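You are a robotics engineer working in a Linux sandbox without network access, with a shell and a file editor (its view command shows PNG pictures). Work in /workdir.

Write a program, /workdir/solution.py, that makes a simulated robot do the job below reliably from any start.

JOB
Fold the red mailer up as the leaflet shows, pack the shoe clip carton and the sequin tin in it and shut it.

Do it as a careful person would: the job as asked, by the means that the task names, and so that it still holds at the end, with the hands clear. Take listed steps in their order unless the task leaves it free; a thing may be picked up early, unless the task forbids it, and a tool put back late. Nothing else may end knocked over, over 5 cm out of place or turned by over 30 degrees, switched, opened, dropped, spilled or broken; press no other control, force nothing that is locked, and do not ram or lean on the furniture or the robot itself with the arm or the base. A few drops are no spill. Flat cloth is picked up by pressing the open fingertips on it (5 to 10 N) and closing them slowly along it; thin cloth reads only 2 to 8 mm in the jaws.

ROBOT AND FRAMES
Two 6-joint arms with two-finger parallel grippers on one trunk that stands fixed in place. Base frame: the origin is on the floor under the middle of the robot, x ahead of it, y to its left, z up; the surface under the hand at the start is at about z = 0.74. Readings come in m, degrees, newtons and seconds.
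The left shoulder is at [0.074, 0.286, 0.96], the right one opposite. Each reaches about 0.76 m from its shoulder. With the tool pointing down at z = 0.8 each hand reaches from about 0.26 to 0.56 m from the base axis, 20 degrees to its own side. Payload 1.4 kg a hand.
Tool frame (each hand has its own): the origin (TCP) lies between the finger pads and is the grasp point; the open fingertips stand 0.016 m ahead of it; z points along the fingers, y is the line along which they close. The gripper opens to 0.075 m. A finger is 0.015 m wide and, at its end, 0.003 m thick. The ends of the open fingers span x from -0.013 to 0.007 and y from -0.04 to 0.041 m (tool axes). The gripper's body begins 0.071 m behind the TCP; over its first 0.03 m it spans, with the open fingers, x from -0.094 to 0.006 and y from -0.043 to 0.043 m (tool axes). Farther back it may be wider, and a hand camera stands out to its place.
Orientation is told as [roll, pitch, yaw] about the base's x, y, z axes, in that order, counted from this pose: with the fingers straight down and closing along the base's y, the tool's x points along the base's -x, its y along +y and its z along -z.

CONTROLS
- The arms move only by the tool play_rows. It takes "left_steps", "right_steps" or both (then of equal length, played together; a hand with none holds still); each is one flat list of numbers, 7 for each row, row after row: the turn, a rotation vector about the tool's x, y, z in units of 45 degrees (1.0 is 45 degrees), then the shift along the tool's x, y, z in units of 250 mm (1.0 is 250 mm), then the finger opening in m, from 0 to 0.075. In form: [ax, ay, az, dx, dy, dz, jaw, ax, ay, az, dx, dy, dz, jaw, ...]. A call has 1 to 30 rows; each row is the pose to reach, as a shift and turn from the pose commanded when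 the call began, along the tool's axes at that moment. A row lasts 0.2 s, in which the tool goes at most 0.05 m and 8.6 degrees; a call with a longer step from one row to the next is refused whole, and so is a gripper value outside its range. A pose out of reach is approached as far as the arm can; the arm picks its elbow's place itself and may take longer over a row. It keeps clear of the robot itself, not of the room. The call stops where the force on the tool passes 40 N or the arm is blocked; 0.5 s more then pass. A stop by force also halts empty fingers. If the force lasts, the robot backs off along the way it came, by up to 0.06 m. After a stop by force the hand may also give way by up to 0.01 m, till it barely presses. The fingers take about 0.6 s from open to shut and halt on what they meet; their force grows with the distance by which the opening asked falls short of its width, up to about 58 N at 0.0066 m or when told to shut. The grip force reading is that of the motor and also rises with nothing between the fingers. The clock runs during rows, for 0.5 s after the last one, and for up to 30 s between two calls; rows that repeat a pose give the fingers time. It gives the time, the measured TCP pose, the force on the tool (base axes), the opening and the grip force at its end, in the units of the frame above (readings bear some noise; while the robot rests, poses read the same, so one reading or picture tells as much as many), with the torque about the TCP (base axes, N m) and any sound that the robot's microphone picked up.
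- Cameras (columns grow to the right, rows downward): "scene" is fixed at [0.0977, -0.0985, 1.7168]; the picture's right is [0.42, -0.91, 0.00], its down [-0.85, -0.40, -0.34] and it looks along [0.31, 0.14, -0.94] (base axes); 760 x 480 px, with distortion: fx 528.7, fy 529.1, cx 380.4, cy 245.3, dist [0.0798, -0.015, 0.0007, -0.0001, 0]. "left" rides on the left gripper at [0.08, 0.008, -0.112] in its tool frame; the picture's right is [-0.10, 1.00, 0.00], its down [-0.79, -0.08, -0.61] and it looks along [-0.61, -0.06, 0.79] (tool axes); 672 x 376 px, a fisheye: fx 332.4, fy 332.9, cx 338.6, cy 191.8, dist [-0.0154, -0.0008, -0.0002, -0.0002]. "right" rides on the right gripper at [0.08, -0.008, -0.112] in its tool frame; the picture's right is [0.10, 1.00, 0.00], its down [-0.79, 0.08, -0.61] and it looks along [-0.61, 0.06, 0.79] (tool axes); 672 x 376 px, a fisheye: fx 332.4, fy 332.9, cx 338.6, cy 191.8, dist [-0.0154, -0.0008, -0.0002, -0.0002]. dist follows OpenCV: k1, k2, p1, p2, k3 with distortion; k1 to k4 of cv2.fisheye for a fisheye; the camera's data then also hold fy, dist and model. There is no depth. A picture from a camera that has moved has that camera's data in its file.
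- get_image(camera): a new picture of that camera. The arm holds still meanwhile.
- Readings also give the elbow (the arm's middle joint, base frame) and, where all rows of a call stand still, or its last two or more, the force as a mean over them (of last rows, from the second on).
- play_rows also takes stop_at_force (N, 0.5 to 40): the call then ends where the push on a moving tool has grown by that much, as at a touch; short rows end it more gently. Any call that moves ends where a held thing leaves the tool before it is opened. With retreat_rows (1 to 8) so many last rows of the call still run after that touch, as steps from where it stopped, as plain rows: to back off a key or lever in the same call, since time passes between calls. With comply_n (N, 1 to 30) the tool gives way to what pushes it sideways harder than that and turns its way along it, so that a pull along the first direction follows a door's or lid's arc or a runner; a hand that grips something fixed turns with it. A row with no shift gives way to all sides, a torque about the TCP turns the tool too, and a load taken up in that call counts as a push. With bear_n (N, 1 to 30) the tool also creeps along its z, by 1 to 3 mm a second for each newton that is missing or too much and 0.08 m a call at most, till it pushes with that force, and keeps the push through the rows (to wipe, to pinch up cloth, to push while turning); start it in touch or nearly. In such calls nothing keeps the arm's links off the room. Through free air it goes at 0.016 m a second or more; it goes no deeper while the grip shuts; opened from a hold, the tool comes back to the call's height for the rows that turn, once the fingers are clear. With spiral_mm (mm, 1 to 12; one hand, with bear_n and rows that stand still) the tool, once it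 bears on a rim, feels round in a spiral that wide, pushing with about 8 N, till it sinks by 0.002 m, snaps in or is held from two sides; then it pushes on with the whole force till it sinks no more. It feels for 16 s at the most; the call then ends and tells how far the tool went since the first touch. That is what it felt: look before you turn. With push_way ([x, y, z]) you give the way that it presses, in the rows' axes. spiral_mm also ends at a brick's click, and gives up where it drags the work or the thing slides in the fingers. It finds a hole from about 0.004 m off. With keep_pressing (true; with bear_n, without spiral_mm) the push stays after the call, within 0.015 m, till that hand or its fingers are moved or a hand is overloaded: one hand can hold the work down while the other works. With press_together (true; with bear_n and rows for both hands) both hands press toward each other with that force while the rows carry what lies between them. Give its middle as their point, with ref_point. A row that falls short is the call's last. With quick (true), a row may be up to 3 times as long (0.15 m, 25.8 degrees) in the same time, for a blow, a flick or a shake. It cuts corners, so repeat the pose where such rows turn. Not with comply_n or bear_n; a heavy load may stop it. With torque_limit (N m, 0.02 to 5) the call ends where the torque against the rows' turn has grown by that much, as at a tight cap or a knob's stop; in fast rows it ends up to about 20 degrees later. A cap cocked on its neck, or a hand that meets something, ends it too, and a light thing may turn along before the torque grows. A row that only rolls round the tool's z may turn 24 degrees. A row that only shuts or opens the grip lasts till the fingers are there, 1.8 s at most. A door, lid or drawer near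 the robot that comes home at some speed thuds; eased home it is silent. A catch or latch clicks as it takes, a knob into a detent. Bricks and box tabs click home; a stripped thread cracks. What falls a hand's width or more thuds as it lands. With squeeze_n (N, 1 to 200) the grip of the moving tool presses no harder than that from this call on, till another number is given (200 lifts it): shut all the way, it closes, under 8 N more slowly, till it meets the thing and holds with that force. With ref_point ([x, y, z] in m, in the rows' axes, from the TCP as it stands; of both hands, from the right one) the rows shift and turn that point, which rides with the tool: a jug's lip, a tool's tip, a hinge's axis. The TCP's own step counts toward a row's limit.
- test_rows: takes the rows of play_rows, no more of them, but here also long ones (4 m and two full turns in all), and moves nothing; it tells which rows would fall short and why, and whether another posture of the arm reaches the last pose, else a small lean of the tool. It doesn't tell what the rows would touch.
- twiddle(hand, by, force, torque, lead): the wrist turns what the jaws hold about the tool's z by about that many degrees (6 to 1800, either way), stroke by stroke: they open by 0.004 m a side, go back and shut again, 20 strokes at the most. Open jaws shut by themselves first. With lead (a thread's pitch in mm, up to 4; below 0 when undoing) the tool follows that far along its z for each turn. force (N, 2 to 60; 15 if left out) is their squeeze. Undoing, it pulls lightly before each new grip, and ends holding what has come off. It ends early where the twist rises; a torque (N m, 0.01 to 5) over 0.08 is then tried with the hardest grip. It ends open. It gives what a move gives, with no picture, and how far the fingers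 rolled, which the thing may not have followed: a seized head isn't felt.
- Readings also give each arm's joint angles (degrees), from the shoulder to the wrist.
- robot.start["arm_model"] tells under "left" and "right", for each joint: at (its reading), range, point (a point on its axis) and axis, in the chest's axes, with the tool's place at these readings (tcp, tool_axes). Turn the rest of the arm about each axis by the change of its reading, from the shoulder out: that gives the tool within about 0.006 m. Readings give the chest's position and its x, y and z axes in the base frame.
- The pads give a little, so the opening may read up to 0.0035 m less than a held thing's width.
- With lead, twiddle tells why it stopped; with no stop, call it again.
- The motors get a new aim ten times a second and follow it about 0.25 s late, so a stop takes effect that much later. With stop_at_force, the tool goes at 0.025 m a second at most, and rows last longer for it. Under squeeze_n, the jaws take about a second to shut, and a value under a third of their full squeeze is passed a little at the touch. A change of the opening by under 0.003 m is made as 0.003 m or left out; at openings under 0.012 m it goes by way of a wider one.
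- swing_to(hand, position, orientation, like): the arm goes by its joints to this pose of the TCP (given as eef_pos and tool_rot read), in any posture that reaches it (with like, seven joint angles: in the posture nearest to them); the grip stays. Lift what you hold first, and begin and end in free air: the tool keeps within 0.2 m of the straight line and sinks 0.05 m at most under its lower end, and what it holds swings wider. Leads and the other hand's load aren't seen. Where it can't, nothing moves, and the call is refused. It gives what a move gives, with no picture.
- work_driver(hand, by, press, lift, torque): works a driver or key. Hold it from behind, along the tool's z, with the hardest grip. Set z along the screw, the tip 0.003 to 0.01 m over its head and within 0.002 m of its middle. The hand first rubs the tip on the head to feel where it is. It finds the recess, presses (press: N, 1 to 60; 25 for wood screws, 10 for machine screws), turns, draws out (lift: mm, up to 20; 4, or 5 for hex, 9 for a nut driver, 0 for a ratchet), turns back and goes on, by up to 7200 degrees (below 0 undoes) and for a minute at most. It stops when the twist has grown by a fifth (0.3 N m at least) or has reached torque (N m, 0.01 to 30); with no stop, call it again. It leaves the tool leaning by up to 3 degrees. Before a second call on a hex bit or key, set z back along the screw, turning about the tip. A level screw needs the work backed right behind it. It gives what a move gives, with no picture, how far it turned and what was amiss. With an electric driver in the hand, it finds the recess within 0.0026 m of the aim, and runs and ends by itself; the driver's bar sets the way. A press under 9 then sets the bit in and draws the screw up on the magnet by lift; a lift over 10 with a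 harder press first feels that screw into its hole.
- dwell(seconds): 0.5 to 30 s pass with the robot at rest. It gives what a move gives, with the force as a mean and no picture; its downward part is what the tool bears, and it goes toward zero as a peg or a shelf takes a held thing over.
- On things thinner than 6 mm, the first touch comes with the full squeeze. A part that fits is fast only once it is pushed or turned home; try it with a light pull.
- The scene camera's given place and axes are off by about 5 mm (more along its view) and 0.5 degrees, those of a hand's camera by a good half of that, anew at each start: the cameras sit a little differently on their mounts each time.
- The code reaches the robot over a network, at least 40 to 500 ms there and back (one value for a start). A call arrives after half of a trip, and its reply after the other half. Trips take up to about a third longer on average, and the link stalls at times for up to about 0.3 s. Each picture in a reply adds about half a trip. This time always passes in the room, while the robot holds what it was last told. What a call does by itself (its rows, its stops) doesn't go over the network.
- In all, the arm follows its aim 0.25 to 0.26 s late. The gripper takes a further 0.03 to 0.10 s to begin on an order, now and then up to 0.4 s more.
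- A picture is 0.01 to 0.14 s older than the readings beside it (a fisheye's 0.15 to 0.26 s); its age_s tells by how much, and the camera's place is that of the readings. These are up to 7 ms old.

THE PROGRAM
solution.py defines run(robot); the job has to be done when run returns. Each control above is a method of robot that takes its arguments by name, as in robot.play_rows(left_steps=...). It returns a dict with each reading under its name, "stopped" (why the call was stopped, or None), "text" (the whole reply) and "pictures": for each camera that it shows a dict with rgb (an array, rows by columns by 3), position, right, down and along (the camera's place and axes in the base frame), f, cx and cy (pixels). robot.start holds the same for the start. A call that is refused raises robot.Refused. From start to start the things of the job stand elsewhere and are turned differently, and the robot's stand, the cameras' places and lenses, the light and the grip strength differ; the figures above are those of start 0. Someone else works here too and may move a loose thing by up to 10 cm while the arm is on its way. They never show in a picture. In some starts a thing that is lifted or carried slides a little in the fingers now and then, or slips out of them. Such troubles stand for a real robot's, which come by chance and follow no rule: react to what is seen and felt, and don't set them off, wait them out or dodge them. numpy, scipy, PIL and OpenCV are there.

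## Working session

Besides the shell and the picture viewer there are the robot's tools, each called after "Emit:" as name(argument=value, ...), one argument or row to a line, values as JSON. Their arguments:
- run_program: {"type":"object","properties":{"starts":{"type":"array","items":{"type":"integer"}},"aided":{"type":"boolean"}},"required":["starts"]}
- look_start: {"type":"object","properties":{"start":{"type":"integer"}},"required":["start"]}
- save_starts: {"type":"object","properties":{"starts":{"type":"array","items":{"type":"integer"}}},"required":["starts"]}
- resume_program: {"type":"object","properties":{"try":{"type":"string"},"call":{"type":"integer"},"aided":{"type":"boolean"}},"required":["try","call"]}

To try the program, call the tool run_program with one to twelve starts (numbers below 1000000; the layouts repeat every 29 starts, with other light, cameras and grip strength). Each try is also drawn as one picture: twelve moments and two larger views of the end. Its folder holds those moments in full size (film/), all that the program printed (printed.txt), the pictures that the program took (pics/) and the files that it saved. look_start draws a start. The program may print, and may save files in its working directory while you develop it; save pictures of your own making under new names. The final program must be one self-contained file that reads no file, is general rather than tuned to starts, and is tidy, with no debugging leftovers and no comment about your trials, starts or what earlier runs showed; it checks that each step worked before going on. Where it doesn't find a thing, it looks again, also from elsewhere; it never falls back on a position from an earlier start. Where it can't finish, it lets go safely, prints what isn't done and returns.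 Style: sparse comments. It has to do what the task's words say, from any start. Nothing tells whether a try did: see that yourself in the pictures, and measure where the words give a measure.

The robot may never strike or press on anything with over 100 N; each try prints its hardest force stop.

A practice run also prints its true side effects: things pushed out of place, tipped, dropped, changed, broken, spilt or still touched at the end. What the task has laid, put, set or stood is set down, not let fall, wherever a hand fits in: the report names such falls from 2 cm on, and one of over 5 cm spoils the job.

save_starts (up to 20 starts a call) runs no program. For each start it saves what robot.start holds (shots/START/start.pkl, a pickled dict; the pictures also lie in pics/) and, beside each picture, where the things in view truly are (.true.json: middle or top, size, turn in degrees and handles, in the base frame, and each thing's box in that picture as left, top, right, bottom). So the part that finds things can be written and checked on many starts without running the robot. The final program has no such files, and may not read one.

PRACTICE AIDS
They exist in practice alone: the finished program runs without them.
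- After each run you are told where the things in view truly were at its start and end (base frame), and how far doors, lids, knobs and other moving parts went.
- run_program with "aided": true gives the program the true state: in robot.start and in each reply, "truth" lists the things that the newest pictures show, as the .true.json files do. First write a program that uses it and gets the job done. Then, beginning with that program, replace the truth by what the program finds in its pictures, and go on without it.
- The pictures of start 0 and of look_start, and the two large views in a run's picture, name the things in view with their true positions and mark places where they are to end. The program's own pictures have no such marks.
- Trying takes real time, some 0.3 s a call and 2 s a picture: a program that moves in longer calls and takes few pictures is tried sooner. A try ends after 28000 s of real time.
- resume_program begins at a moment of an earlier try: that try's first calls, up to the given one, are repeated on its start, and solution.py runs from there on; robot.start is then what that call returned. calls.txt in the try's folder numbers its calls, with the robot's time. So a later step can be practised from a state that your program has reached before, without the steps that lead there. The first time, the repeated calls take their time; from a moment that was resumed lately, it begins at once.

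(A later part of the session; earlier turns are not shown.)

```bash
cd /workdir && wc src/* && cat mk && cat src/x_dev.py && cat w/dry.py
```

```text
  341  2117 15623 src/a_core.py
  434  2960 22381 src/b_vis.py
  283  1677 12887 src/c_job.py
  320  2048 15762 src/d_fold.py
  278  1663 13820 src/e_pack.py
   80   370  4991 src/x_dev.py
 1736 10835 85464 total
cat src/a_core.py src/b_vis.py src/c_job.py src/d_fold.py src/e_pack.py src/x_dev.py $1 > solution.py
[ -n "$2" ] && echo "STATE='$(base64 -w0 runs/$2_*/state_$3.pkl)'" >> solution.py
python -m py_compile solution.py


import re, pickle, os, sys, time, copy
np.set_printoptions(precision=1, suppress=True, linewidth=220)
def ab(n): return ''.join(w[0] for w in n.split()) if ' ' in n else n[:2].replace('li','lid')
def ang(base=None,**k):
    a=np.zeros(16) if base is None else np.array(base,float)
    for n,v in k.items(): a[[ab(c) for c in CREASES].index(n)]=v
    return a
def ii(p): return '[%s]'%' '.join('%d'%round(x) for x in p)
TRUE={n:'red mailer '+(n+' wall' if n in('front','back') or n.endswith(('outer','inner')) else n.replace('top','wall top').replace('wing','lid wing').replace('tuck','tuck flap')) for n in CREASES}
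class Spy:
    def __init__(s,robot):
        s._r=robot; s.start=robot.start; s.Refused=robot.Refused; s.truth={}; s.fresh=[]; s.n=0; s.clock=0; s.take(robot.start); s.shots=[]; s.last=np.zeros(16); s.lastp=np.zeros(4); s.text=''
    def take(s,r):
        s.clock=r.get('clock',s.clock); s.text=r['text']
        if 'truth' in r:
            for t in r['truth']: s.truth[t['name']]=t
            s.fresh=[t['name'] for t in r['truth']]
        return r
    def __getattr__(s,k):
        def f(**a):
            s.n+=1; return s.take(getattr(s._r,k)(**a))
        return f
    def place(s):
        m=s.truth['red mailer']; return np.array([m['centre'][0]*1e3,m['centre'][1]*1e3,wrap(m['yaw']+90)])
    def now(s): return np.array([s.truth[TRUE[n]]['now'] if TRUE[n] in s.truth else 0 for n in CREASES])
    def news(s):
        if 'red mailer' not in s.truth: return ''
        a=s.now(); k=np.abs(a-s.last)>1.5; s.last=np.where(k,a,s.last); p=np.r_[s.place(),s.truth['red mailer'].get('tilt') or 0]
        t=' '.join('%s%.0f'%(ab(n),x) for n,x,c in zip(CREASES,a,k) if c)
        if np.abs(p-s.lastp).max()>1.5: s.lastp=p; t+=' box'+ii(p)
        return t
class Dev(Packer):
    def __init__(g,robot):
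        if robot.start['clock']>0: g.restore(Spy(robot))
        else: super().__init__(Spy(robot)); g.more={'clutter':g.clutter}
        g.L,g.R=g.arms; g.quiet=True
    def save(g):
        pickle.dump(dict(arms=[a.__dict__ for a in g.arms],x=g.belief.x,P=g.belief.P,truth=g.robot.truth,n=g.robot.n,clock=g.robot.clock,more=getattr(g,'more',{})),open('state_%d.pkl'%g.robot.n,'wb'))
    def restore(g,spy):
        import base64; s=pickle.loads(base64.b64decode(STATE)); g.robot=spy; spy.n=s['n']; spy.truth={**s['truth'],**spy.truth}; g.heard=''
        g.left,g.right=g.arms=[Arm.__new__(Arm) for _ in 'lr']; g.more=s.get('more',{}); g.clutter=g.more.setdefault('clutter',{})
        for a,d in zip(g.arms,s['arms']): a.__dict__.update(d); a.__dict__.update({} if 'usual' in d else dict(usual=SLACK,slack=SLACK))
        g.belief=Belief(g.arms); g.belief.x[:]=s['x']; g.belief.P=s['P']
        if abs(s['clock']-spy.clock)>2: print('CLOCK',s['clock'],spy.clock)
    def where(g):
        f=sys._getframe(2); o=[]
        while f and f.f_code.co_name!='run':
            if f.f_code.co_name not in('go','wait','move','look','tell'): o.append(f.f_code.co_name)
            f=f.f_back
        return o[0] if o else 'run'
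    def tell(g,tag,arms=(),force=False):
        t=''; news=g.robot.news(); heard=re.sub(r'stops so far: \d+, the hardest at \d+ N','',g.heard[getattr(g,'told',0) if len(g.heard)>=getattr(g,'told',0) else 0:]).strip()[:130]
        for a in arms:
            e=g.axes(a).T@(a.pose()[0]-a.aim[0]); t+=' %s%se%s'%(a.name[0],ii(g.aim(a).p),ii(e))+(' MISS%.0f'%a.miss if getattr(a,'miss',0)>1 else '')+(' w%.1f'%a.width if abs(a.width-a.jaw)>2 else '')
            force|=np.abs(e).max()>9 or getattr(a,'miss',0)>1
        g.save()
        if news or heard or force or not g.quiet: print('#%d %s%s | %s %s'%(g.robot.n,tag,t,news,heard))
        g.told=len(g.heard)
        if hasattr(g,'watch') and np.abs(g.robot.place()-g.watch[0]).max()>g.watch[1]: del g.watch; raise Failed('box moved')
    def move(g,paths,*a,**k):
        ok=super().move(paths,*a,**k); g.tell(g.where(),list(paths)); return ok
    def wait(g,s=.5): super().wait(s); g.tell('wait')
    def shoot(g,arm=None):
        name=arm.name if arm else 'scene'; v=View(g.robot.get_image(camera=name)['pictures'][name],arm); b=g.belief
        g.robot.shots.append(dict(n=g.robot.n,name=name,x=b.x.copy(),P=b.P.copy(),arms=[(a.q,a.lead,a.width) for a in g.arms],truth=copy.deepcopy(g.robot.truth),fresh=g.robot.fresh,now=g.robot.now()))
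        pickle.dump(g.robot.shots,open('shots.pkl','wb')); return v
    def look(g,*arms):
        b=g.belief; t=''
        for i,a in enumerate(arms):
            v=g.shoot(a)
            if not i:
                b.reset(b.ANGLES,g.robot.now(),2); b.reset(b.PLACE,g.robot.place()+g.more.get('off',[1.7,-7,.2]),[4,4,1.5])
            t+=ii(b.update(v).sum(1))
        g.more['off']=b.place-g.robot.place(); g.tell('look %s off%s'%(t,g.more['off']),force=True)
    def demand(g,c,t):
        if not c:
            print('DEMAND',t,g.robot.text[-150:] if 'short' in t else '')
            if 'short' in t or getattr(g,'strict',False): raise Failed(t)
exec(open('w/des.py').read().replace('def aimed','def aimed_'))
for f in('src/c_job.py','src/d_fold.py','src/e_pack.py','src/x_dev.py'): exec(open(f).read())
Top=Dev.__mro__[1]
class Dry(Top):
    def __init__(g,place,lim=8,err=(5,22),**A):
        g.arms=g.L,g.R=g.left,g.right=L,R; g.belief=Belief(g.arms); g.belief.place[:]=place; g.belief.angles[:]=ang(**A); g.lim=lim; g.c={}; g.heard=''; g.clutter={}
        for a in g.arms:
            a.errors=np.zeros(23); a.errors[[3,6]]=err; w=To(vec(390,270*a.side,860),stance(-10*a.side,30,90*a.side)); a.aim=w.p,w.R; a.q=a.inverse(w.p,w.R,Q0)[0]; a.lead=np.zeros(6); a.jaw=a.width=75; a.load=np.zeros(6); g.c[a]=caps(a,a.q,75)
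    def look(g,*a): pass
    def learn(g,*a): pass
    def shut(g,a,s): a.jaw=a.width=0; return 2.5
    def route(g,a,goal,jaw):
        t=time.time(); r=super().route(a,goal,jaw); f=sys._getframe(2)
        if f.f_code.co_name=='hold': f=f.f_back
        m=g.room(a,r[0],r[1]); print('  route %s:%d %s n%d t%.1f room %.0f..%.0f..%.0f'%(f.f_code.co_name,f.f_lineno,a.name[0],len(m),time.time()-t,m[0],m.min(),m[-1])) if time.time()-t>.8 or m.min()<5 else 0; return r
    def wait(g,*a): pass
    def settle(g,*a,**k): pass
    def demand(g,c,t):
        if not c and 'finger' not in t: print('DEMAND',t)
    def sweep(g,shapes,stops,*a,**k):
        for t in stops[1:]:
            for arm,shape in shapes.items(): g.expect(arm,shape(t)[2])
            g.check({arm:[(*g.full(arm,shape(t)[0]),)] for arm,shape in shapes.items()},'  sweep%d'%t,True)
    def full(g,a,w): w=g.world(a,w); return w.p,w.R,w.jaw,w.load
    def move(g,paths,step=30,hold=0,**k):
        f=sys._getframe(1)
        while f.f_code.co_name in('go','hold'): f=f.f_back
        if f.f_code.co_name=='travel':
            for a,p in paths.items():
                a.aim=p[-1].p,p[-1].R; a.q=a.solve(*a.aim,HOME)[0]; a.jaw=a.width=p[-1].jaw; g.c[a]=caps(a,a.q,a.jaw)
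            return True
        g.check(g.sample(paths,15),'%s:%d'%(f.f_code.co_name,f.f_lineno)); return True
    def check(g,rows,tag,contact=False):
        W={a:{} for a in rows}; n=len(next(iter(rows.values())))
        def worst(a,k,v,lim,extra=''):
            if v<lim and v<W[a].get(k,(1e9,))[0]: W[a][k]=(v,'%s%.0f%s'%(k,v,extra)+('@%s'%ii(g.aim(a).p) if n>1 else ''))
        for i in range(n):
            for a in rows:
                p,Rt,a.jaw,a.load=rows[a][i]; a.aim=p,Rt; a.width=a.jaw; q,m=a.solve(p,Rt,a.q)
                if m>1 and contact: q,m=a.solve(p,Rt,Q0)
                a.q=q; q2=q+a.torques(q,a.load)/STIFFNESS
                mar=np.degrees(np.minimum(np.minimum(q,q2)-a.limits[:,0],a.limits[:,1]-np.maximum(q,q2)))
                worst(a,'MISS',-m,-1); worst(a,'J',mar.min(),14,'(%d)'%(mar.argmin()+1)); worst(a,'body',body(a,q),12); worst(a,'defl',-np.degrees(np.abs(q2-q)).max(),-15)
                wr=a.forward(q)[3]; worst(a,'ext',np.linalg.norm(wr[2]-wr[1])+np.linalg.norm(wr[3]-wr[2])-np.linalg.norm(wr[3]-wr[1]),50)
                g.c[a]=caps(a,q,a.jaw)
            for a in rows:
                p,Rt=a.aim; c=cloud(p,Rt,a.jaw,a.side); gp=gap(g.c[a],g.c[g.other(a)]); worst(a,'gap',gp[0],25,gp[1])
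                near_=(p-c)@Rt[:,2]<=22
                for k,v in touch(c[~near_],g.belief.place,g.belief.angles).items(): worst(a,ab(k) if k not in('base','table','lid') else k,v,g.lim)
                P=a.balls(a.q,a.jaw,True)[BALLS[:,0]>0]
                for k,(Rp,t) in unfold(g.belief.place,g.belief.angles).items():
                    pn=PANELS[k]; l=(P-t)@Rp; worst(a,'W-'+k[:7],(np.hypot((l@pn.normals.T-(pn.outline*pn.normals).sum(1)).max(1).clip(0),l[:,2])-BALLS[BALLS[:,0]>0,5]).min(),10)
                if not contact:
                    for k,v in touch(c[near_],g.belief.place,g.belief.angles).items():
                        if k not in('base','table'): worst(a,'tip-'+ab(k),v,3)
        for a in rows:
            if W[a]: print(tag,a.name[0],' '.join(v[1] for v in W[a].values()))
def why(g,a,w,n=4):
    w=g.world(a,w); q,m=a.solve(w.p,w.R,HOME); c=cloud(w.p,w.R,w.jaw,a.side)
    print('miss%.0f q%s room%.0f body%.0f'%(m,ii(np.degrees(q)),g.room(a,[q],[w.jaw])[0],body(a,q)),{ab(k) if k not in('base','table') else k:v for k,v in near(c,g.belief.place,g.belief.angles,25).items()},'gap%.0f%s'%gap(caps(a,q,w.jaw),g.c[g.other(a)]))
```

```bash
cd /workdir && cat src/a_core.py src/c_job.py
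```

```text
from functools import partial

import cv2
import numpy as np
from scipy.ndimage import map_coordinates
from scipy.spatial.distance import cdist
from scipy.spatial.transform import Rotation

# Millimetres, newtons and degrees throughout; only joint vectors are in radians.
X, Y, Z = np.eye(3)
TABLE = 740.0
DOWN = np.diag([-1.0, 1.0, -1.0])
TIP = np.array([0.0, 0.0, 16.0])
OPEN = 75.0
JOINTS = [0, 1, 3, 4, 5, 6]
STIFFNESS = np.array([80e3, 80e3, 80e3, 10e3, 10e3, 10e3])
LAG = np.array([0, 0, 0, 0.4, 0.4, 0.4])
SLACK = np.radians([[0.38, 1.2, 0.72, 0.77, 0.85, 0.65], [0.38, 1.7, 0.9, 0.82, 1.15, 0.67]])
PLAY = np.radians([0.16, 0.12, 0, 0, 0.1, 0.04])
FLEX = np.radians([0, 0.07, 0, 0.33, 0.2, 0]) / 1e3
MOUNT = {'left': ([80.1, 7.8, -127.6], [-28.45, -31.37, 91.77]),
         'right': ([79.9, -7.8, -127.6], [-30.57, -27.72, 81.09])}
HOME = np.radians([30, 40, 90, 40, 80, 0])


def make_balls():
    """An arm as rows of: link (hand, wrist, wrist, forearm), centre, side of the jaws it rides on, radius."""
    rods = [(0, (-3, -33, -86), (-3, 33, -86), 0, 10), (0, (-84, -33, -86), (-84, 33, -86), 0, 10),
            (0, (-44, 0, -115), (-44, 0, -170), 0, 29), (0, (82, 2, -137), (82, 10, -137), 0, 16),
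            (0, (0, 0, -132), (70, 6, -132), 0, 9), (1, (1, 5, 35), (42, 6, 31), 0, 34),
            (2, (79, -2, -85), (78, 0, -55), 0, 26), (2, (5, -11, -5), (-20, 22, 20), 0, 38),
            (2, (0, 0, 0), (63, 10, -15), 0, 18), (3, (17, -30, 45), (230, 10, 15), 0, 30)]
    for s in (-1, 1):
        rods += [(0, (2, s, -3), (0, 14 * s, -70), s, 4), (0, (-2, s, -4), (-70, 12 * s, -62), s, 4),
                 (0, (-10, 4 * s, -22), (-35, 14 * s, -66), s, 5), (0, (-4, 34 * s, -86), (-84, 34 * s, -86), 0, 10)]
    return np.array([(link, *p, s, r) for link, a, b, s, r in rods
                     for p in np.linspace(a, b, int(np.linalg.norm(np.subtract(a, b)) / max(r, 10)) + 2)])


BALLS = make_balls()


class Failed(Exception):
    pass


def spin(axis, angle):
    x, y, z = axis
    c, s = np.cos(angle), np.sin(angle)
    k = 1 - c
    return np.array([[c + x * x * k, x * y * k - z * s, x * z * k + y * s],
                     [x * y * k + z * s, c + y * y * k, y * z * k - x * s],
                     [x * z * k - y * s, y * z * k + x * s, c + z * z * k]])


def rot(axis, degrees):
    return spin(axis, np.radians(degrees))


def exp(degrees):
    angle = np.linalg.norm(degrees)
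    return rot(np.asarray(degrees) / angle, angle) if angle > 1e-10 else np.eye(3)


def log(R):
    w = np.array([R[2, 1] - R[1, 2], R[0, 2] - R[2, 0], R[1, 0] - R[0, 1]]) / 2
    s, c = np.linalg.norm(w), (np.trace(R) - 1) / 2
    if c < -0.9:
        return Rotation.from_matrix(R).as_rotvec(degrees=True)
    return np.degrees(w * np.arctan2(s, c) / s if s > 1e-12 else w)


def wrap(degrees):
    return (degrees + 180) % 360 - 180


def stance(yaw=0.0, lean=0.0, toward=0.0):
    """Tool axes: fingers down, turned by yaw, the wrist leaning toward a bearing."""
    a = np.radians(toward)
    return rot([-np.sin(a), np.cos(a), 0], lean) @ rot(Z, yaw) @ DOWN


def aimed(way, across):
    """Tool axes: fingers along way, closing as nearly as may be along across."""
    y = across - (across @ way) * way
    y /= np.linalg.norm(y)
    return np.c_[np.cross(y, way), y, way]


class Arm:
    """Kinematics of the fingertips.

    errors: joint offsets (6), shift (3) and tilt (2) of the stand, camera mount (6), local rest (6).
    """

    def __init__(self, start, name):
        model = start['arm_model'][name]
        chest = np.array(start['chest position'])
        self.name, self.side = name, 1 if name == 'left' else -1
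        self.zero = np.radians(model['at'])[JOINTS]
        self.limits = np.radians(model['range'])[JOINTS]
        self.points = (np.array(model['point'])[JOINTS] + chest) * 1e3
        axes = np.array(model['axis'])[JOINTS]
        self.axes = axes / np.linalg.norm(axes, axis=1)[:, None]
        self.tool = Rotation.from_matrix(np.array(model['tool_axes']).T).as_matrix()
        self.tip = (np.array(model['tcp']) + chest) * 1e3 + self.tool @ TIP
        self.errors = np.zeros(23)
        self.slack = self.usual = SLACK
        self.lead = np.zeros(6)
        self.load = np.zeros(6)
        self.read(start)
        self.sent = self.q.copy()
        self.adrift = True
        self.aim = self.pose()
        self.jaw = min(self.width, OPEN)

    def read(self, reply):
        n = self.name
        R = Rotation.from_euler('xyz', reply[n + '_tool_rot'], degrees=True).as_matrix() @ DOWN
        p = np.array(reply[n + '_eef_pos']) * 1e3 + R @ TIP
        self.q = self.inverse(p, R, np.radians(reply[n + '_joint angles'])[JOINTS])[0]
        self.width = reply[n + '_width'] * 1e3
        self.force, self.grip = np.array(reply[n + '_ft_force']), reply[n + '_grasp_force']

    def forward(self, q):
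        R, t = np.eye(3), np.zeros(3)
        axes, points = np.empty((6, 3)), np.empty((6, 3))
        for i in range(6):
            axes[i], points[i] = R @ self.axes[i], R @ self.points[i] + t
            R = R @ spin(self.axes[i], q[i] - self.zero[i])
            t = points[i] - R @ self.points[i]
        return R @ self.tip + t, R @ self.tool, axes, points

    def torques(self, q, load):
        p, _, axes, points = self.forward(q)
        return np.cross(axes, p - points) @ load[:3] + axes @ load[3:]

    def burden(self, q):
        """How the joints' friction grows with the weight that they bear."""
        p, R, axes, points = self.forward(q)
        centre = p - 130 * R[:, 2]
        return np.array([1, 0.15 + abs(np.cross(axes[1], points[2] + points[3] + centre - 3 * points[1])[2]) / 1100,
                         1, 1, 0.75 + abs(np.cross(axes[4], centre - points[4])[2]) / 130, 1])

    def band(self, q):
        """How far each joint's command has to run ahead of it."""
        return self.lead * np.where(self.lead > 0, *self.slack) * self.burden(q)

    def lacking(self):
        """The push that would take the fingertips the rest of the way to their aim."""
        J = np.array([self.torques(self.q, np.r_[e, 0, 0, 0]) for e in np.eye(3)])
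        return np.linalg.solve(J / STIFFNESS @ J.T, self.aim[0] - self.pose()[0])

    def inverse(self, p, R, q, margin=-0.05, offset=0.0):
        low, high = self.limits[:, 0] + margin, self.limits[:, 1] - margin
        for _ in range(40):
            at, turn, axes, points = self.forward(q + offset)
            miss = np.r_[p - at, 100 * np.radians(log(R @ turn.T))]
            if miss @ miss < 1e-4:
                break
            J = np.vstack([np.cross(axes, at - points).T, 100 * axes.T])
            pull = J.T @ miss
            J[:, ((q <= low) & (pull < 0)) | ((q >= high) & (pull > 0))] = 0
            step = np.linalg.solve(J.T @ J + 10 * np.eye(6), J.T @ miss)
            if np.abs(step).max() < 1e-5:
                break
            q = np.clip(q + step * min(1, 0.4 / np.abs(step).max()), low, high)
        return q, np.linalg.norm(miss)

    def offset(self, q, errors):
        p, R, axes, points = self.forward(q)
        weight = 14 * np.cross(axes, p - 130 * R[:, 2] - points)[:, 2]
        return np.radians(errors[:6]) - FLEX * (weight + np.cross(axes, p - points) @ self.load[:3] + axes @ self.load[3:])

    def pose(self, q=None, errors=None):
        """Where the fingertips truly are."""
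        q = self.q - PLAY * self.lead if q is None else q
        e = self.errors if errors is None else errors
        p, R = self.forward(q + self.offset(q, e))[:2]
        tilt = exp([e[9], e[10], 0])
        return self.points[0] + tilt @ (p - self.points[0]) + e[6:9] + e[17:20], exp(e[20:]) @ tilt @ R

    def solve(self, p, R, q):
        e = self.errors
        tilt = exp([e[9], e[10], 0])
        p = self.points[0] + tilt.T @ (p - self.points[0] - e[6:9] - e[17:20])
        return self.inverse(p, tilt.T @ exp(e[20:]).T @ R, q, 0.045, self.offset(q, e))

    def balls(self, q, jaw, true=False):
        p, R, axes, points = self.forward(q + self.offset(q, self.errors) * true)
        s, d = self.side, (points[3] - points[2]) / np.linalg.norm(points[3] - points[2])
        frames = np.array([R * [1, s, 1]] + [np.c_[x, y, z] for x, y, z in (
            (s * axes[4], np.cross(axes[4], R[:, 2]), -R[:, 2]),
            (s * axes[4], s * axes[3], s * np.cross(axes[4], axes[3])), (d, s * axes[3], np.cross(d, axes[3])))])
        link = BALLS[:, 0].astype(int)
        local = BALLS[:, 1:4] + BALLS[:, 4:5] * jaw / 2 * Y
        origins = np.array([p, *points[[5, 3, 2]]]) + (self.pose(q)[0] - p) * true
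        return np.einsum('nij,nj->ni', frames[link], local) + origins[link]

    def camera(self, p, R, errors):
        place, turn = MOUNT[self.name]
        return p + R @ (place + errors[11:14]), R @ exp(errors[14:17]) @ exp(turn)


class To:
    """A waypoint of the fingertips; what is left out stays. load is a push, or a push and a moment."""

    def __init__(self, p=None, R=None, jaw=None, load=None, step=None):
        self.p, self.R, self.jaw, self.step = p, R, jaw, step
        self.load = None if load is None else np.r_[load, np.zeros(6)][:6]


class Rig:
    def __init__(self, robot):
        self.robot = robot
        self.left, self.right = self.arms = [Arm(robot.start, n) for n in ('left', 'right')]
        self.heard = ''

    def note(self, reply):
        for arm in self.arms:
            arm.read(reply)
        self.heard += ' '.join(line for line in reply['text'].split('\n')
                               if not line.startswith(('clock', 'left_', 'right_', 'chest', 'left joints', 'right joints')))
        return reply

    def wait(self, seconds=0.5):
        self.note(self.robot.dwell(seconds=seconds))

    def anchor(self, arm):
        """Make the commanded pose known again, in free air."""
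        q = arm.q
        p, R = arm.forward(q)[:2]
        try:
            self.note(self.robot.swing_to(
                hand=arm.name, position=((p - R @ TIP) / 1e3).tolist(),
                orientation=Rotation.from_matrix(R @ DOWN).as_euler('xyz', degrees=True).tolist()))
        except self.robot.Refused:
            return
        arm.sent, arm.adrift = q, False
        arm.lead, arm.load, arm.aim = np.zeros(6), np.zeros(6), arm.pose()

    def sample(self, paths, step):
        last = {arm: (*arm.aim, arm.jaw, arm.load) for arm in paths}
        rows = {arm: [] for arm in paths}
        for i in range(max(map(len, paths.values()))):
            goal, count = {}, 1
            for arm, path in paths.items():
                w = path[i] if i < len(path) else To()
                goal[arm] = [old if new is None else new
                             for old, new in zip(last[arm], (w.p, w.R, w.jaw, w.load))]
                pace = w.step or step
                far = np.linalg.norm(goal[arm][0] - last[arm][0]) / pace
                turn = np.linalg.norm(log(last[arm][1].T @ goal[arm][1])) / min(7, pace / 2)
                count = max(count, int(np.ceil(max(far, turn) - 0.05)))
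            for arm in paths:
                (p, R, _, load), (p1, R1, jaw, load1) = last[arm], goal[arm]
                w = log(R.T @ R1)
                rows[arm] += [(p + (p1 - p) * f, R @ exp(w * f), jaw, load + (load1 - load) * f)
                              for f in np.arange(1, count + 1) / count]
            last = goal
        return rows

    def move(self, paths, step=30.0, hold=0, **options):
        """Play the waypoints, leading each joint by its friction's dead band."""
        rows = self.sample(paths, step)
        at = {arm: arm.solve(*arm.aim, arm.q)[0] if arm.load.any() else arm.q for arm in paths}
        begin = dict(at)
        jaw = {arm: arm.jaw for arm in paths}
        push = {arm: arm.torques(arm.q, arm.load) / STIFFNESS for arm in paths}
        wanted, plan = {}, {arm: [] for arm in paths}
        for arm in paths:
            q, wanted[arm], arm.miss = arm.q, [], 0
            for p, R, _, arm.load in rows[arm]:
                q, miss = arm.solve(p, R, q)
                arm.miss = max(arm.miss, miss)
                wanted[arm].append(q)
        for k in range(len(rows[arm])):
            reverse = False
            for arm in paths:
                change = wanted[arm][k] - at[arm]
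                lead = np.where(np.abs(change) > 0.002, np.sign(change), arm.lead)
                reverse |= bool(np.any((lead != arm.lead)[:3] & (np.abs(change)[:3] > 0.005)))
                arm.lead = lead
            if reverse and step < 15:
                for arm in paths:
                    plan[arm].append((at[arm] + arm.band(at[arm]) + push[arm], jaw[arm]))
            for arm in paths:
                q = wanted[arm][k]
                ahead = LAG * (wanted[arm][min(k + 1, len(rows[arm]) - 1)] - q)
                at[arm] = np.where(np.abs(q - at[arm]) > 0.002, q, at[arm])
                jaw[arm], push[arm] = rows[arm][k][2], arm.torques(q, rows[arm][k][3]) / STIFFNESS
                plan[arm].append((at[arm] + arm.band(at[arm]) + arm.lead * PLAY + push[arm] + ahead, jaw[arm]))
        for arm in paths:
            plan[arm] += plan[arm][-1:] * hold
            p, R, arm.jaw, arm.load = rows[arm][-1]
            arm.aim, arm.travel = (p, R), wanted[arm][-1] - begin[arm]
        return self.play(plan, options)

    def play(self, plan, options):
        poses = {arm: [(arm.sent, arm.jaw)] for arm in plan}
        for k in range(len(next(iter(plan.values())))):
            parts = 1
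            for arm in plan:
                (p, R), (p1, R1) = (arm.forward(q)[:2] for q in (poses[arm][-1][0], plan[arm][k][0]))
                parts = max(parts, np.linalg.norm(p1 - p - (R1 - R) @ TIP) / 46, np.linalg.norm(log(R.T @ R1)) / 8)
            parts = int(np.ceil(parts))
            for arm in plan:
                q, (q1, jaw) = poses[arm][-1][0], plan[arm][k]
                q1 = np.clip(q1, arm.limits[:, 0] + 0.005, arm.limits[:, 1] - 0.005)
                poses[arm] += [(q + (q1 - q) * (i + 1) / parts, jaw) for i in range(parts)]
        for first in range(1, len(poses[arm]), 30):
            steps = {}
            for arm in plan:
                p0, R0 = arm.forward(arm.sent)[:2]
                steps[arm.name + '_steps'] = flat = []
                for arm.sent, jaw in poses[arm][first:first + 30]:
                    p, R = arm.forward(arm.sent)[:2]
                    flat += np.r_[log(R0.T @ R) / 45, R0.T @ (p - p0 - (R - R0) @ TIP) / 250, jaw / 1e3].tolist()
            reply = self.note(self.robot.play_rows(**steps, **options))
            short = [arm for arm in self.arms if reply['stopped'] or arm.name + ' hand out of reach' in reply['text']]
            for arm in short:
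                arm.sent, arm.aim, arm.adrift = arm.q.copy(), arm.pose(), True
                arm.lead, arm.load = np.zeros(6), np.zeros(6)
            if short:
                return False
        return True

    def learn(self, arm):
        """After a move through free air: adapt the dead bands to what was left over."""
        sure = (arm.travel * arm.lead > 0.002) & (arm.lead == [[1], [-1]])
        seen = np.clip((arm.sent - arm.q) * arm.lead / arm.burden(arm.q), 0.002, 0.045)
        arm.slack = arm.slack + 0.7 * (seen - arm.slack) * sure
        arm.usual = arm.usual + 0.08 * (seen - arm.usual) * sure

    def settle(self, *arms, within=1.2):
        for _ in range(3):
            arms = [arm for arm in arms if np.linalg.norm(arm.pose()[0] - arm.aim[0]) > within]
            for arm in arms:
                self.learn(arm)
            if arms:
                self.move({arm: [To()] for arm in arms}, 4)


# Work on the mailer is written for the left arm in the mailer's own axes (u, v, height above
# the table) and mirrored for the right arm, so v always grows toward the arm's own side.
BLANK_PLACE = np.array([394.0, 0, 17])
BOX_PLACE = np.array([432.0, 0, 0])
CLOSING_PLACE = np.array([412.0, 0, 25])
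VANTAGES = [(340, 240, 10), (410, 330, 0), (350, 150, 18), (330, 400, 18)]
WIDTHS = {'carton': 47, 'tin': 52}
EAR_IN = 62


def vec(*parts):
    return np.array(parts, float)


def sin(degrees):
    return np.sin(np.radians(degrees))


def cos(degrees):
    return np.cos(np.radians(degrees))


def keyed(t, *rows):
    rows = np.array(rows, float)
    return [np.interp(t, rows[:, 0], column) for column in rows.T[1:]]


def hand(yaw, back=0.0, out=0.0):
    """Tool axes, the wrist leaning back toward the robot and out toward the arm's own side."""
    return rot(Y, -back) @ rot(X, -out) @ stance(yaw)


def rod(lean, bearing):
    return stance(bearing - 90, lean, bearing)


def slant(T, sweep, toe):
    """A way in from the side, swept toward the crease of a panel with the axes T and toed in toward it."""
    return T @ [-cos(toe) * sin(sweep), -cos(toe) * cos(sweep), sin(toe)]


def behind(w, by):
    return To(w.p - by * w.R[:, 2], w.R, w.jaw)


def unloaded(shape, *stops):
    return [To(w.p, w.R, w.jaw, 0 * Z) for w in (shape(t)[0] for t in stops)]


def beyond(rest, *stops):
    return [rest] + [t for t in stops if t > rest + 8]


def outside(name, point, angles):
    """A point on the outer face of a panel, and the panel's axes (normal last, pointing inward)."""
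    T, t = unfold((0, 0, 0), [angles.get(crease, 0) for crease in CREASES])[name]
    return T @ [*point, -CARD / 2] + t - TABLE * Z, T


def against(name, point, R, angles, moment):
    """Shut fingers on the outside of a panel, turning it about its crease."""
    panel = PANELS[name]
    p, T = outside(name, point, angles)
    f = np.linspace(0, 1, 60)[:, None, None]
    skin = np.concatenate([(h[:4] * (1 - f) + h[4:8] * f).reshape(-1, 3) for h in hand_hulls(p, R, 0, 1)[3:]])
    skin = (skin - p) @ T + [*point, 0]
    over = (skin @ panel.normals.T < (panel.outline * panel.normals).sum(1)).all(1)
    lever = np.linalg.norm(np.cross(panel.axis, [*point, 0] - panel.pivot))
    return To(p - T[:, 2] * skin[over, 2].max(), R, 0, moment / lever * T[:, 2]), T, angles


class Hands(Rig):
    """Moves in the mailer's axes."""

    def __init__(self, robot):
        super().__init__(robot)
        self.belief = Belief(self.arms)
        self.spots = {}

    def other(self, arm):
        return self.arms[arm is self.left]

    def axes(self, arm):
        return rot(Z, self.belief.place[2]) * [1, arm.side, 1]

    def world(self, arm, w):
        B, origin = self.axes(arm), np.r_[self.belief.place[:2], TABLE]
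        return To(None if w.p is None else origin + B @ w.p, None if w.R is None else B @ w.R * [1, arm.side, 1], w.jaw,
                  None if w.load is None else np.r_[B @ w.load[:3], arm.side * B @ w.load[3:]], w.step)

    def aim(self, arm):
        B, origin = self.axes(arm), np.r_[self.belief.place[:2], TABLE]
        return To(B.T @ (arm.aim[0] - origin), B.T @ arm.aim[1] * [1, arm.side, 1])

    def fixed(self, arm, p, R, jaw=None):
        """A waypoint that is tied to the table, not to the mailer (mirrored all the same)."""
        turn = self.axes(arm).T * [1, arm.side, 1]
        return To(turn @ p - self.axes(arm).T @ [*self.belief.place[:2], 0], turn @ R, jaw)

    def crease(self, arm, name):
        return CREASES.index(name.replace('left', arm.name) if arm else name)

    def angle(self, arm, name):
        return self.belief.angles[self.crease(arm, name)]

    def expect(self, arm, angles, spread=3.0):
        for name, angle in angles.items():
            self.belief.reset([self.belief.ANGLES.start + self.crease(arm, name)], angle, spread)

    def demand(self, condition, trouble):
        if not condition:
            raise Failed(trouble)

    def go(self, paths, step=30.0, hold=0, **options):
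        paths = {arm: [self.world(arm, w) for w in path] for arm, path in paths.items()}
        self.demand(self.move(paths, step, hold, **options), 'a move was cut short')

    def room(self, arm, postures, jaws):
        """For each posture, the least gap between the arm and everything else."""
        other = self.other(arm)
        read = np.array([arm.balls(q, jaw) for q, jaw in zip(postures, jaws)])
        P = np.array([arm.balls(q, jaw, True) for q, jaw in zip(postures, jaws)])
        x, y, z = np.moveaxis(P, -1, 0)
        beside = cdist(read.reshape(-1, 3), other.balls(other.q, other.width)) - BALLS[:, 5]
        trunk = read[..., 0] - np.where(np.abs(read[..., 1]) < 140, 184, 170) + 999 * (BALLS[:, 0] == 3)
        gaps = [z - TABLE, trunk, beside.min(1).reshape(x.shape) - 10,
                np.maximum(z - TABLE - 260, 665 - x), np.max([z - TABLE - 100, 400 + y, 490 - x], 0)]
        for name, (R, t) in unfold(self.belief.place, self.belief.angles).items():
            panel, local = PANELS[name], (P - t) @ R
            beyond = (local @ panel.normals.T - (panel.outline * panel.normals).sum(1)).max(-1)
            gaps.append(np.hypot(beyond.clip(0), local[..., 2]) - CARD / 2)
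        for spot in self.spots.values():
            gaps.append(np.maximum(np.hypot(x - spot[0], y - spot[1]) - 45, z - TABLE - 20))
        return (np.min(gaps, 0) - BALLS[:, 5]).min(1)

    def route(self, arm, goal, jaw):
        """Postures and openings that lead to a goal with room to spare."""
        ends, jaws = (arm.q, goal), (arm.jaw, jaw)
        tight, tips = self.room(arm, ends, jaws), [arm.pose(q) for q in ends]
        random, best = np.random.default_rng(0), (-np.inf,)
        for attempt in range(150):
            size = min(attempt, 25) * 6
            stops = [ends[0]]
            for q, (p, R) in zip(ends, tips):
                shift = random.uniform([-0.5, -0.3, 0, 0], [0.5, 1, 1, 0.7]) * size
                via = arm.solve(p + shift[:3] * [1, arm.side, 1] - shift[3] * R[:, 2], R, q)[0]
                stops.append(via + random.normal(0, size / 1000, 6) * (attempt % 2))
            stops = np.clip(stops + [goal], arm.limits[:, 0] + 0.05, arm.limits[:, 1] - 0.05)
            legs = [np.linspace(a, b, int(np.ceil((np.abs(b - a) / [0.05, 0.05, 0.05, 0.1, 0.1, 0.12]).max())) + 1)[1:]
                    for a, b in zip(stops, stops[1:])]
            path = np.concatenate(legs + [[goal]])
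            openings = np.where(np.arange(len(path)) < len(legs[0]) + len(legs[1]) // 2, *jaws)
            far = cdist([arm.forward(q)[0] for q in path], [arm.forward(q)[0] for q in ends])
            spare = (self.room(arm, path, openings) - (tight - 2 + far / 5).min(1).clip(None, 24)).min()
            best = max(best, (spare, -attempt, path, openings))
            if best[0] > -attempt / 20:
                break
        self.demand(best[0] > -12, 'no free way for the %s arm' % arm.name)
        return best[2:]

    def travel(self, arm, w, hold=0):
        w = self.world(arm, w)
        goal, miss = arm.solve(w.p, w.R, HOME)
        self.demand(miss < 25, 'a place is out of the %s arm\'s reach' % arm.name)
        path = [To(*arm.pose(q), jaw) for q, jaw in zip(*self.route(arm, goal, arm.jaw if w.jaw is None else w.jaw))]
        arm.slack = arm.usual
        self.demand(self.move({arm: path}, 36, hold), 'a move was cut short')

    def hold(self, arm, u, v, R, jaw, push):
        """Press the card down on the table."""
        self.travel(arm, To(vec(u, v, 25), R, jaw))
        self.go({arm: [To(vec(u, v, 10), step=8), To(vec(u, v, 3), step=4), To(load=-push * Z / 2), To(load=-push * Z)]}, hold=1)

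    def lift_off(self, arm, height=20.0):
        """Waypoints that take a hand up from where it presses."""
        p = self.aim(arm).p
        return [To(load=0 * Z), To(p + 8 * Z, step=8), To(p + height * Z)]

    def park(self, *arms):
        for arm in arms or self.arms:
            self.travel(arm, self.fixed(arm, vec(390, 265, 135), hand(-10, 8, 24), 0), hold=1)

    def withdraw(self):
        """Let go and draw the hands back, the one that holds the mailer down last."""
        for arm in sorted(self.arms, key=lambda arm: -arm.load[2]):
            p, R = arm.pose()
            if arm.load.any() or self.room(arm, [arm.q], [arm.width])[0] < 15:
                jaw = min(arm.width + 20, OPEN) if arm.width > arm.jaw + 1.5 else arm.jaw
                self.move({arm: [To(p, R, load=0 * Z), To(jaw=jaw), To(), To(), To(p - 45 * R[:, 2] + 8 * Z)]}, 12)
            if arm.adrift:
                self.anchor(arm)

    def recover(self, failure):
        print('Backing off: %s.' % failure)
        self.withdraw()

    def shoot(self, arm):
        """A picture from a hand's camera or, for None, from the scene camera."""
        name = arm.name if arm else 'scene'
        view = View(self.robot.get_image(camera=name)['pictures'][name], arm)
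        self.belief.prepare(view)
        return view

    def see(self, arms, doubtful):
        doubtful = [CREASES[self.crease(arms[0], name)] for name in doubtful]
        return self.belief.fit([self.shoot(arm) for arm in arms], doubtful)

    def look(self, *arms, doubtful=()):
        before = self.belief.place.copy()
        self.demand(self.see(arms, doubtful), 'the mailer does not look as it should')
        self.demand(np.abs((self.belief.place - before) * [1, 1, 3]).max() < 35, 'the mailer has moved')

    def inspect(self, arm, doubtful=()):
        """Look at the mailer from both sides and, where it does not fit, once more from higher up."""
        cameras = arm, self.other(arm), None
        self.park(*cameras[:2])
        if not self.see(cameras, doubtful):
            for other in self.arms:
                self.travel(other, self.fixed(other, vec(340, 220, 230), hand(-25, 10, 15), 0), hold=1)
            self.demand(self.see(cameras, [*doubtful, 'front', 'back', 'lid']), 'the mailer cannot be made out')

    def repeat(self, step, arm, done, doubtful=(), tries=3):
        """Do a step until the pictures show that it has worked."""
        for _ in range(tries):
            if done():
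                return
            try:
                step(arm)
            except Failed as failure:
                self.recover(failure)
            self.inspect(arm, doubtful)
        self.demand(done(), 'it did not work in %d tries' % tries)

    def shut(self, arm, squeeze):
        self.go({arm: [To(jaw=0)]}, hold=5, squeeze_n=squeeze)
        for _ in range(4):
            width = arm.width
            self.wait()
            if width - arm.width < 0.5:
                break
        return arm.width

    def sweep(self, shapes, stops, limit=2.0, step=10.0):
        """Follow panels round their creases; what the fingertips lag behind is made up by a harder push."""
        extra = {arm: np.zeros(3) for arm in shapes}
        for start, end in zip(stops, stops[1:]):
            paths = {arm: [] for arm in shapes}
            for arm, shape in shapes.items():
                for t in np.linspace(start, end, int(abs(end - start) // 8) + 2)[1:]:
                    w, T, _ = shape(t)
                    w.load[:3] += T @ extra[arm]
                    paths[arm].append(w)
            self.go(paths, step)
            for arm, shape in shapes.items():
                extra[arm] = np.clip(extra[arm] + 0.7 * (self.axes(arm) @ shape(end)[1]).T @ arm.lacking(), -limit, limit)

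    def prise(self, arm, pin, way, R, rolls, squeeze=24):
        """Pin the card with one finger, catch its edge with the other and roll the hand to lift that edge."""
        def rolled(angle, width, jaw=None):
            T = rot(np.cross(way, Z), angle)
            half = width / 2 * T @ way
            at = vec(*pin, CARD + 6 * abs(R[2, 0])) + half + (71 - width) / 2 * way * (angle > 0)
            return To(at, T @ R, jaw, np.r_[-20 * Z, np.cross(half, 20 * Z) * (1 if angle > 0 else 0.2)])

        w = rolled(-2, OPEN)
        self.travel(arm, To(w.p + 45 * Z, w.R, OPEN))
        self.go({arm: [To(w.p + 30 * Z, step=12)]}, hold=2)
        self.look(arm)
        self.go({arm: [To(w.p + 7 * Z, w.R)]}, 6)
        self.settle(arm)
        self.go({arm: [To(w.p, step=4), w]}, hold=1)
        self.go({arm: [rolled(-2, 71, jaw=0)]}, hold=5, squeeze_n=squeeze)
        for angle in rolls:
            self.go({arm: [rolled(angle, max(arm.width, 50))]}, 6)
            self.demand(arm.width > 38, 'the edge slipped from under the finger')

    def let_go(self, arm):
        load = np.r_[self.axes(arm).T @ arm.load[:3], arm.side * self.axes(arm).T @ arm.load[3:]]
        w = self.aim(arm)
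        self.go({arm: [To(load=load / 4), To(jaw=min(OPEN, max(arm.width, 50) + 6), load=0 * Z), To(),
                       To(w.p - 15 * w.R[:, 2], step=8), To(w.p - 25 * w.R[:, 2] + 10 * Z)]})
```

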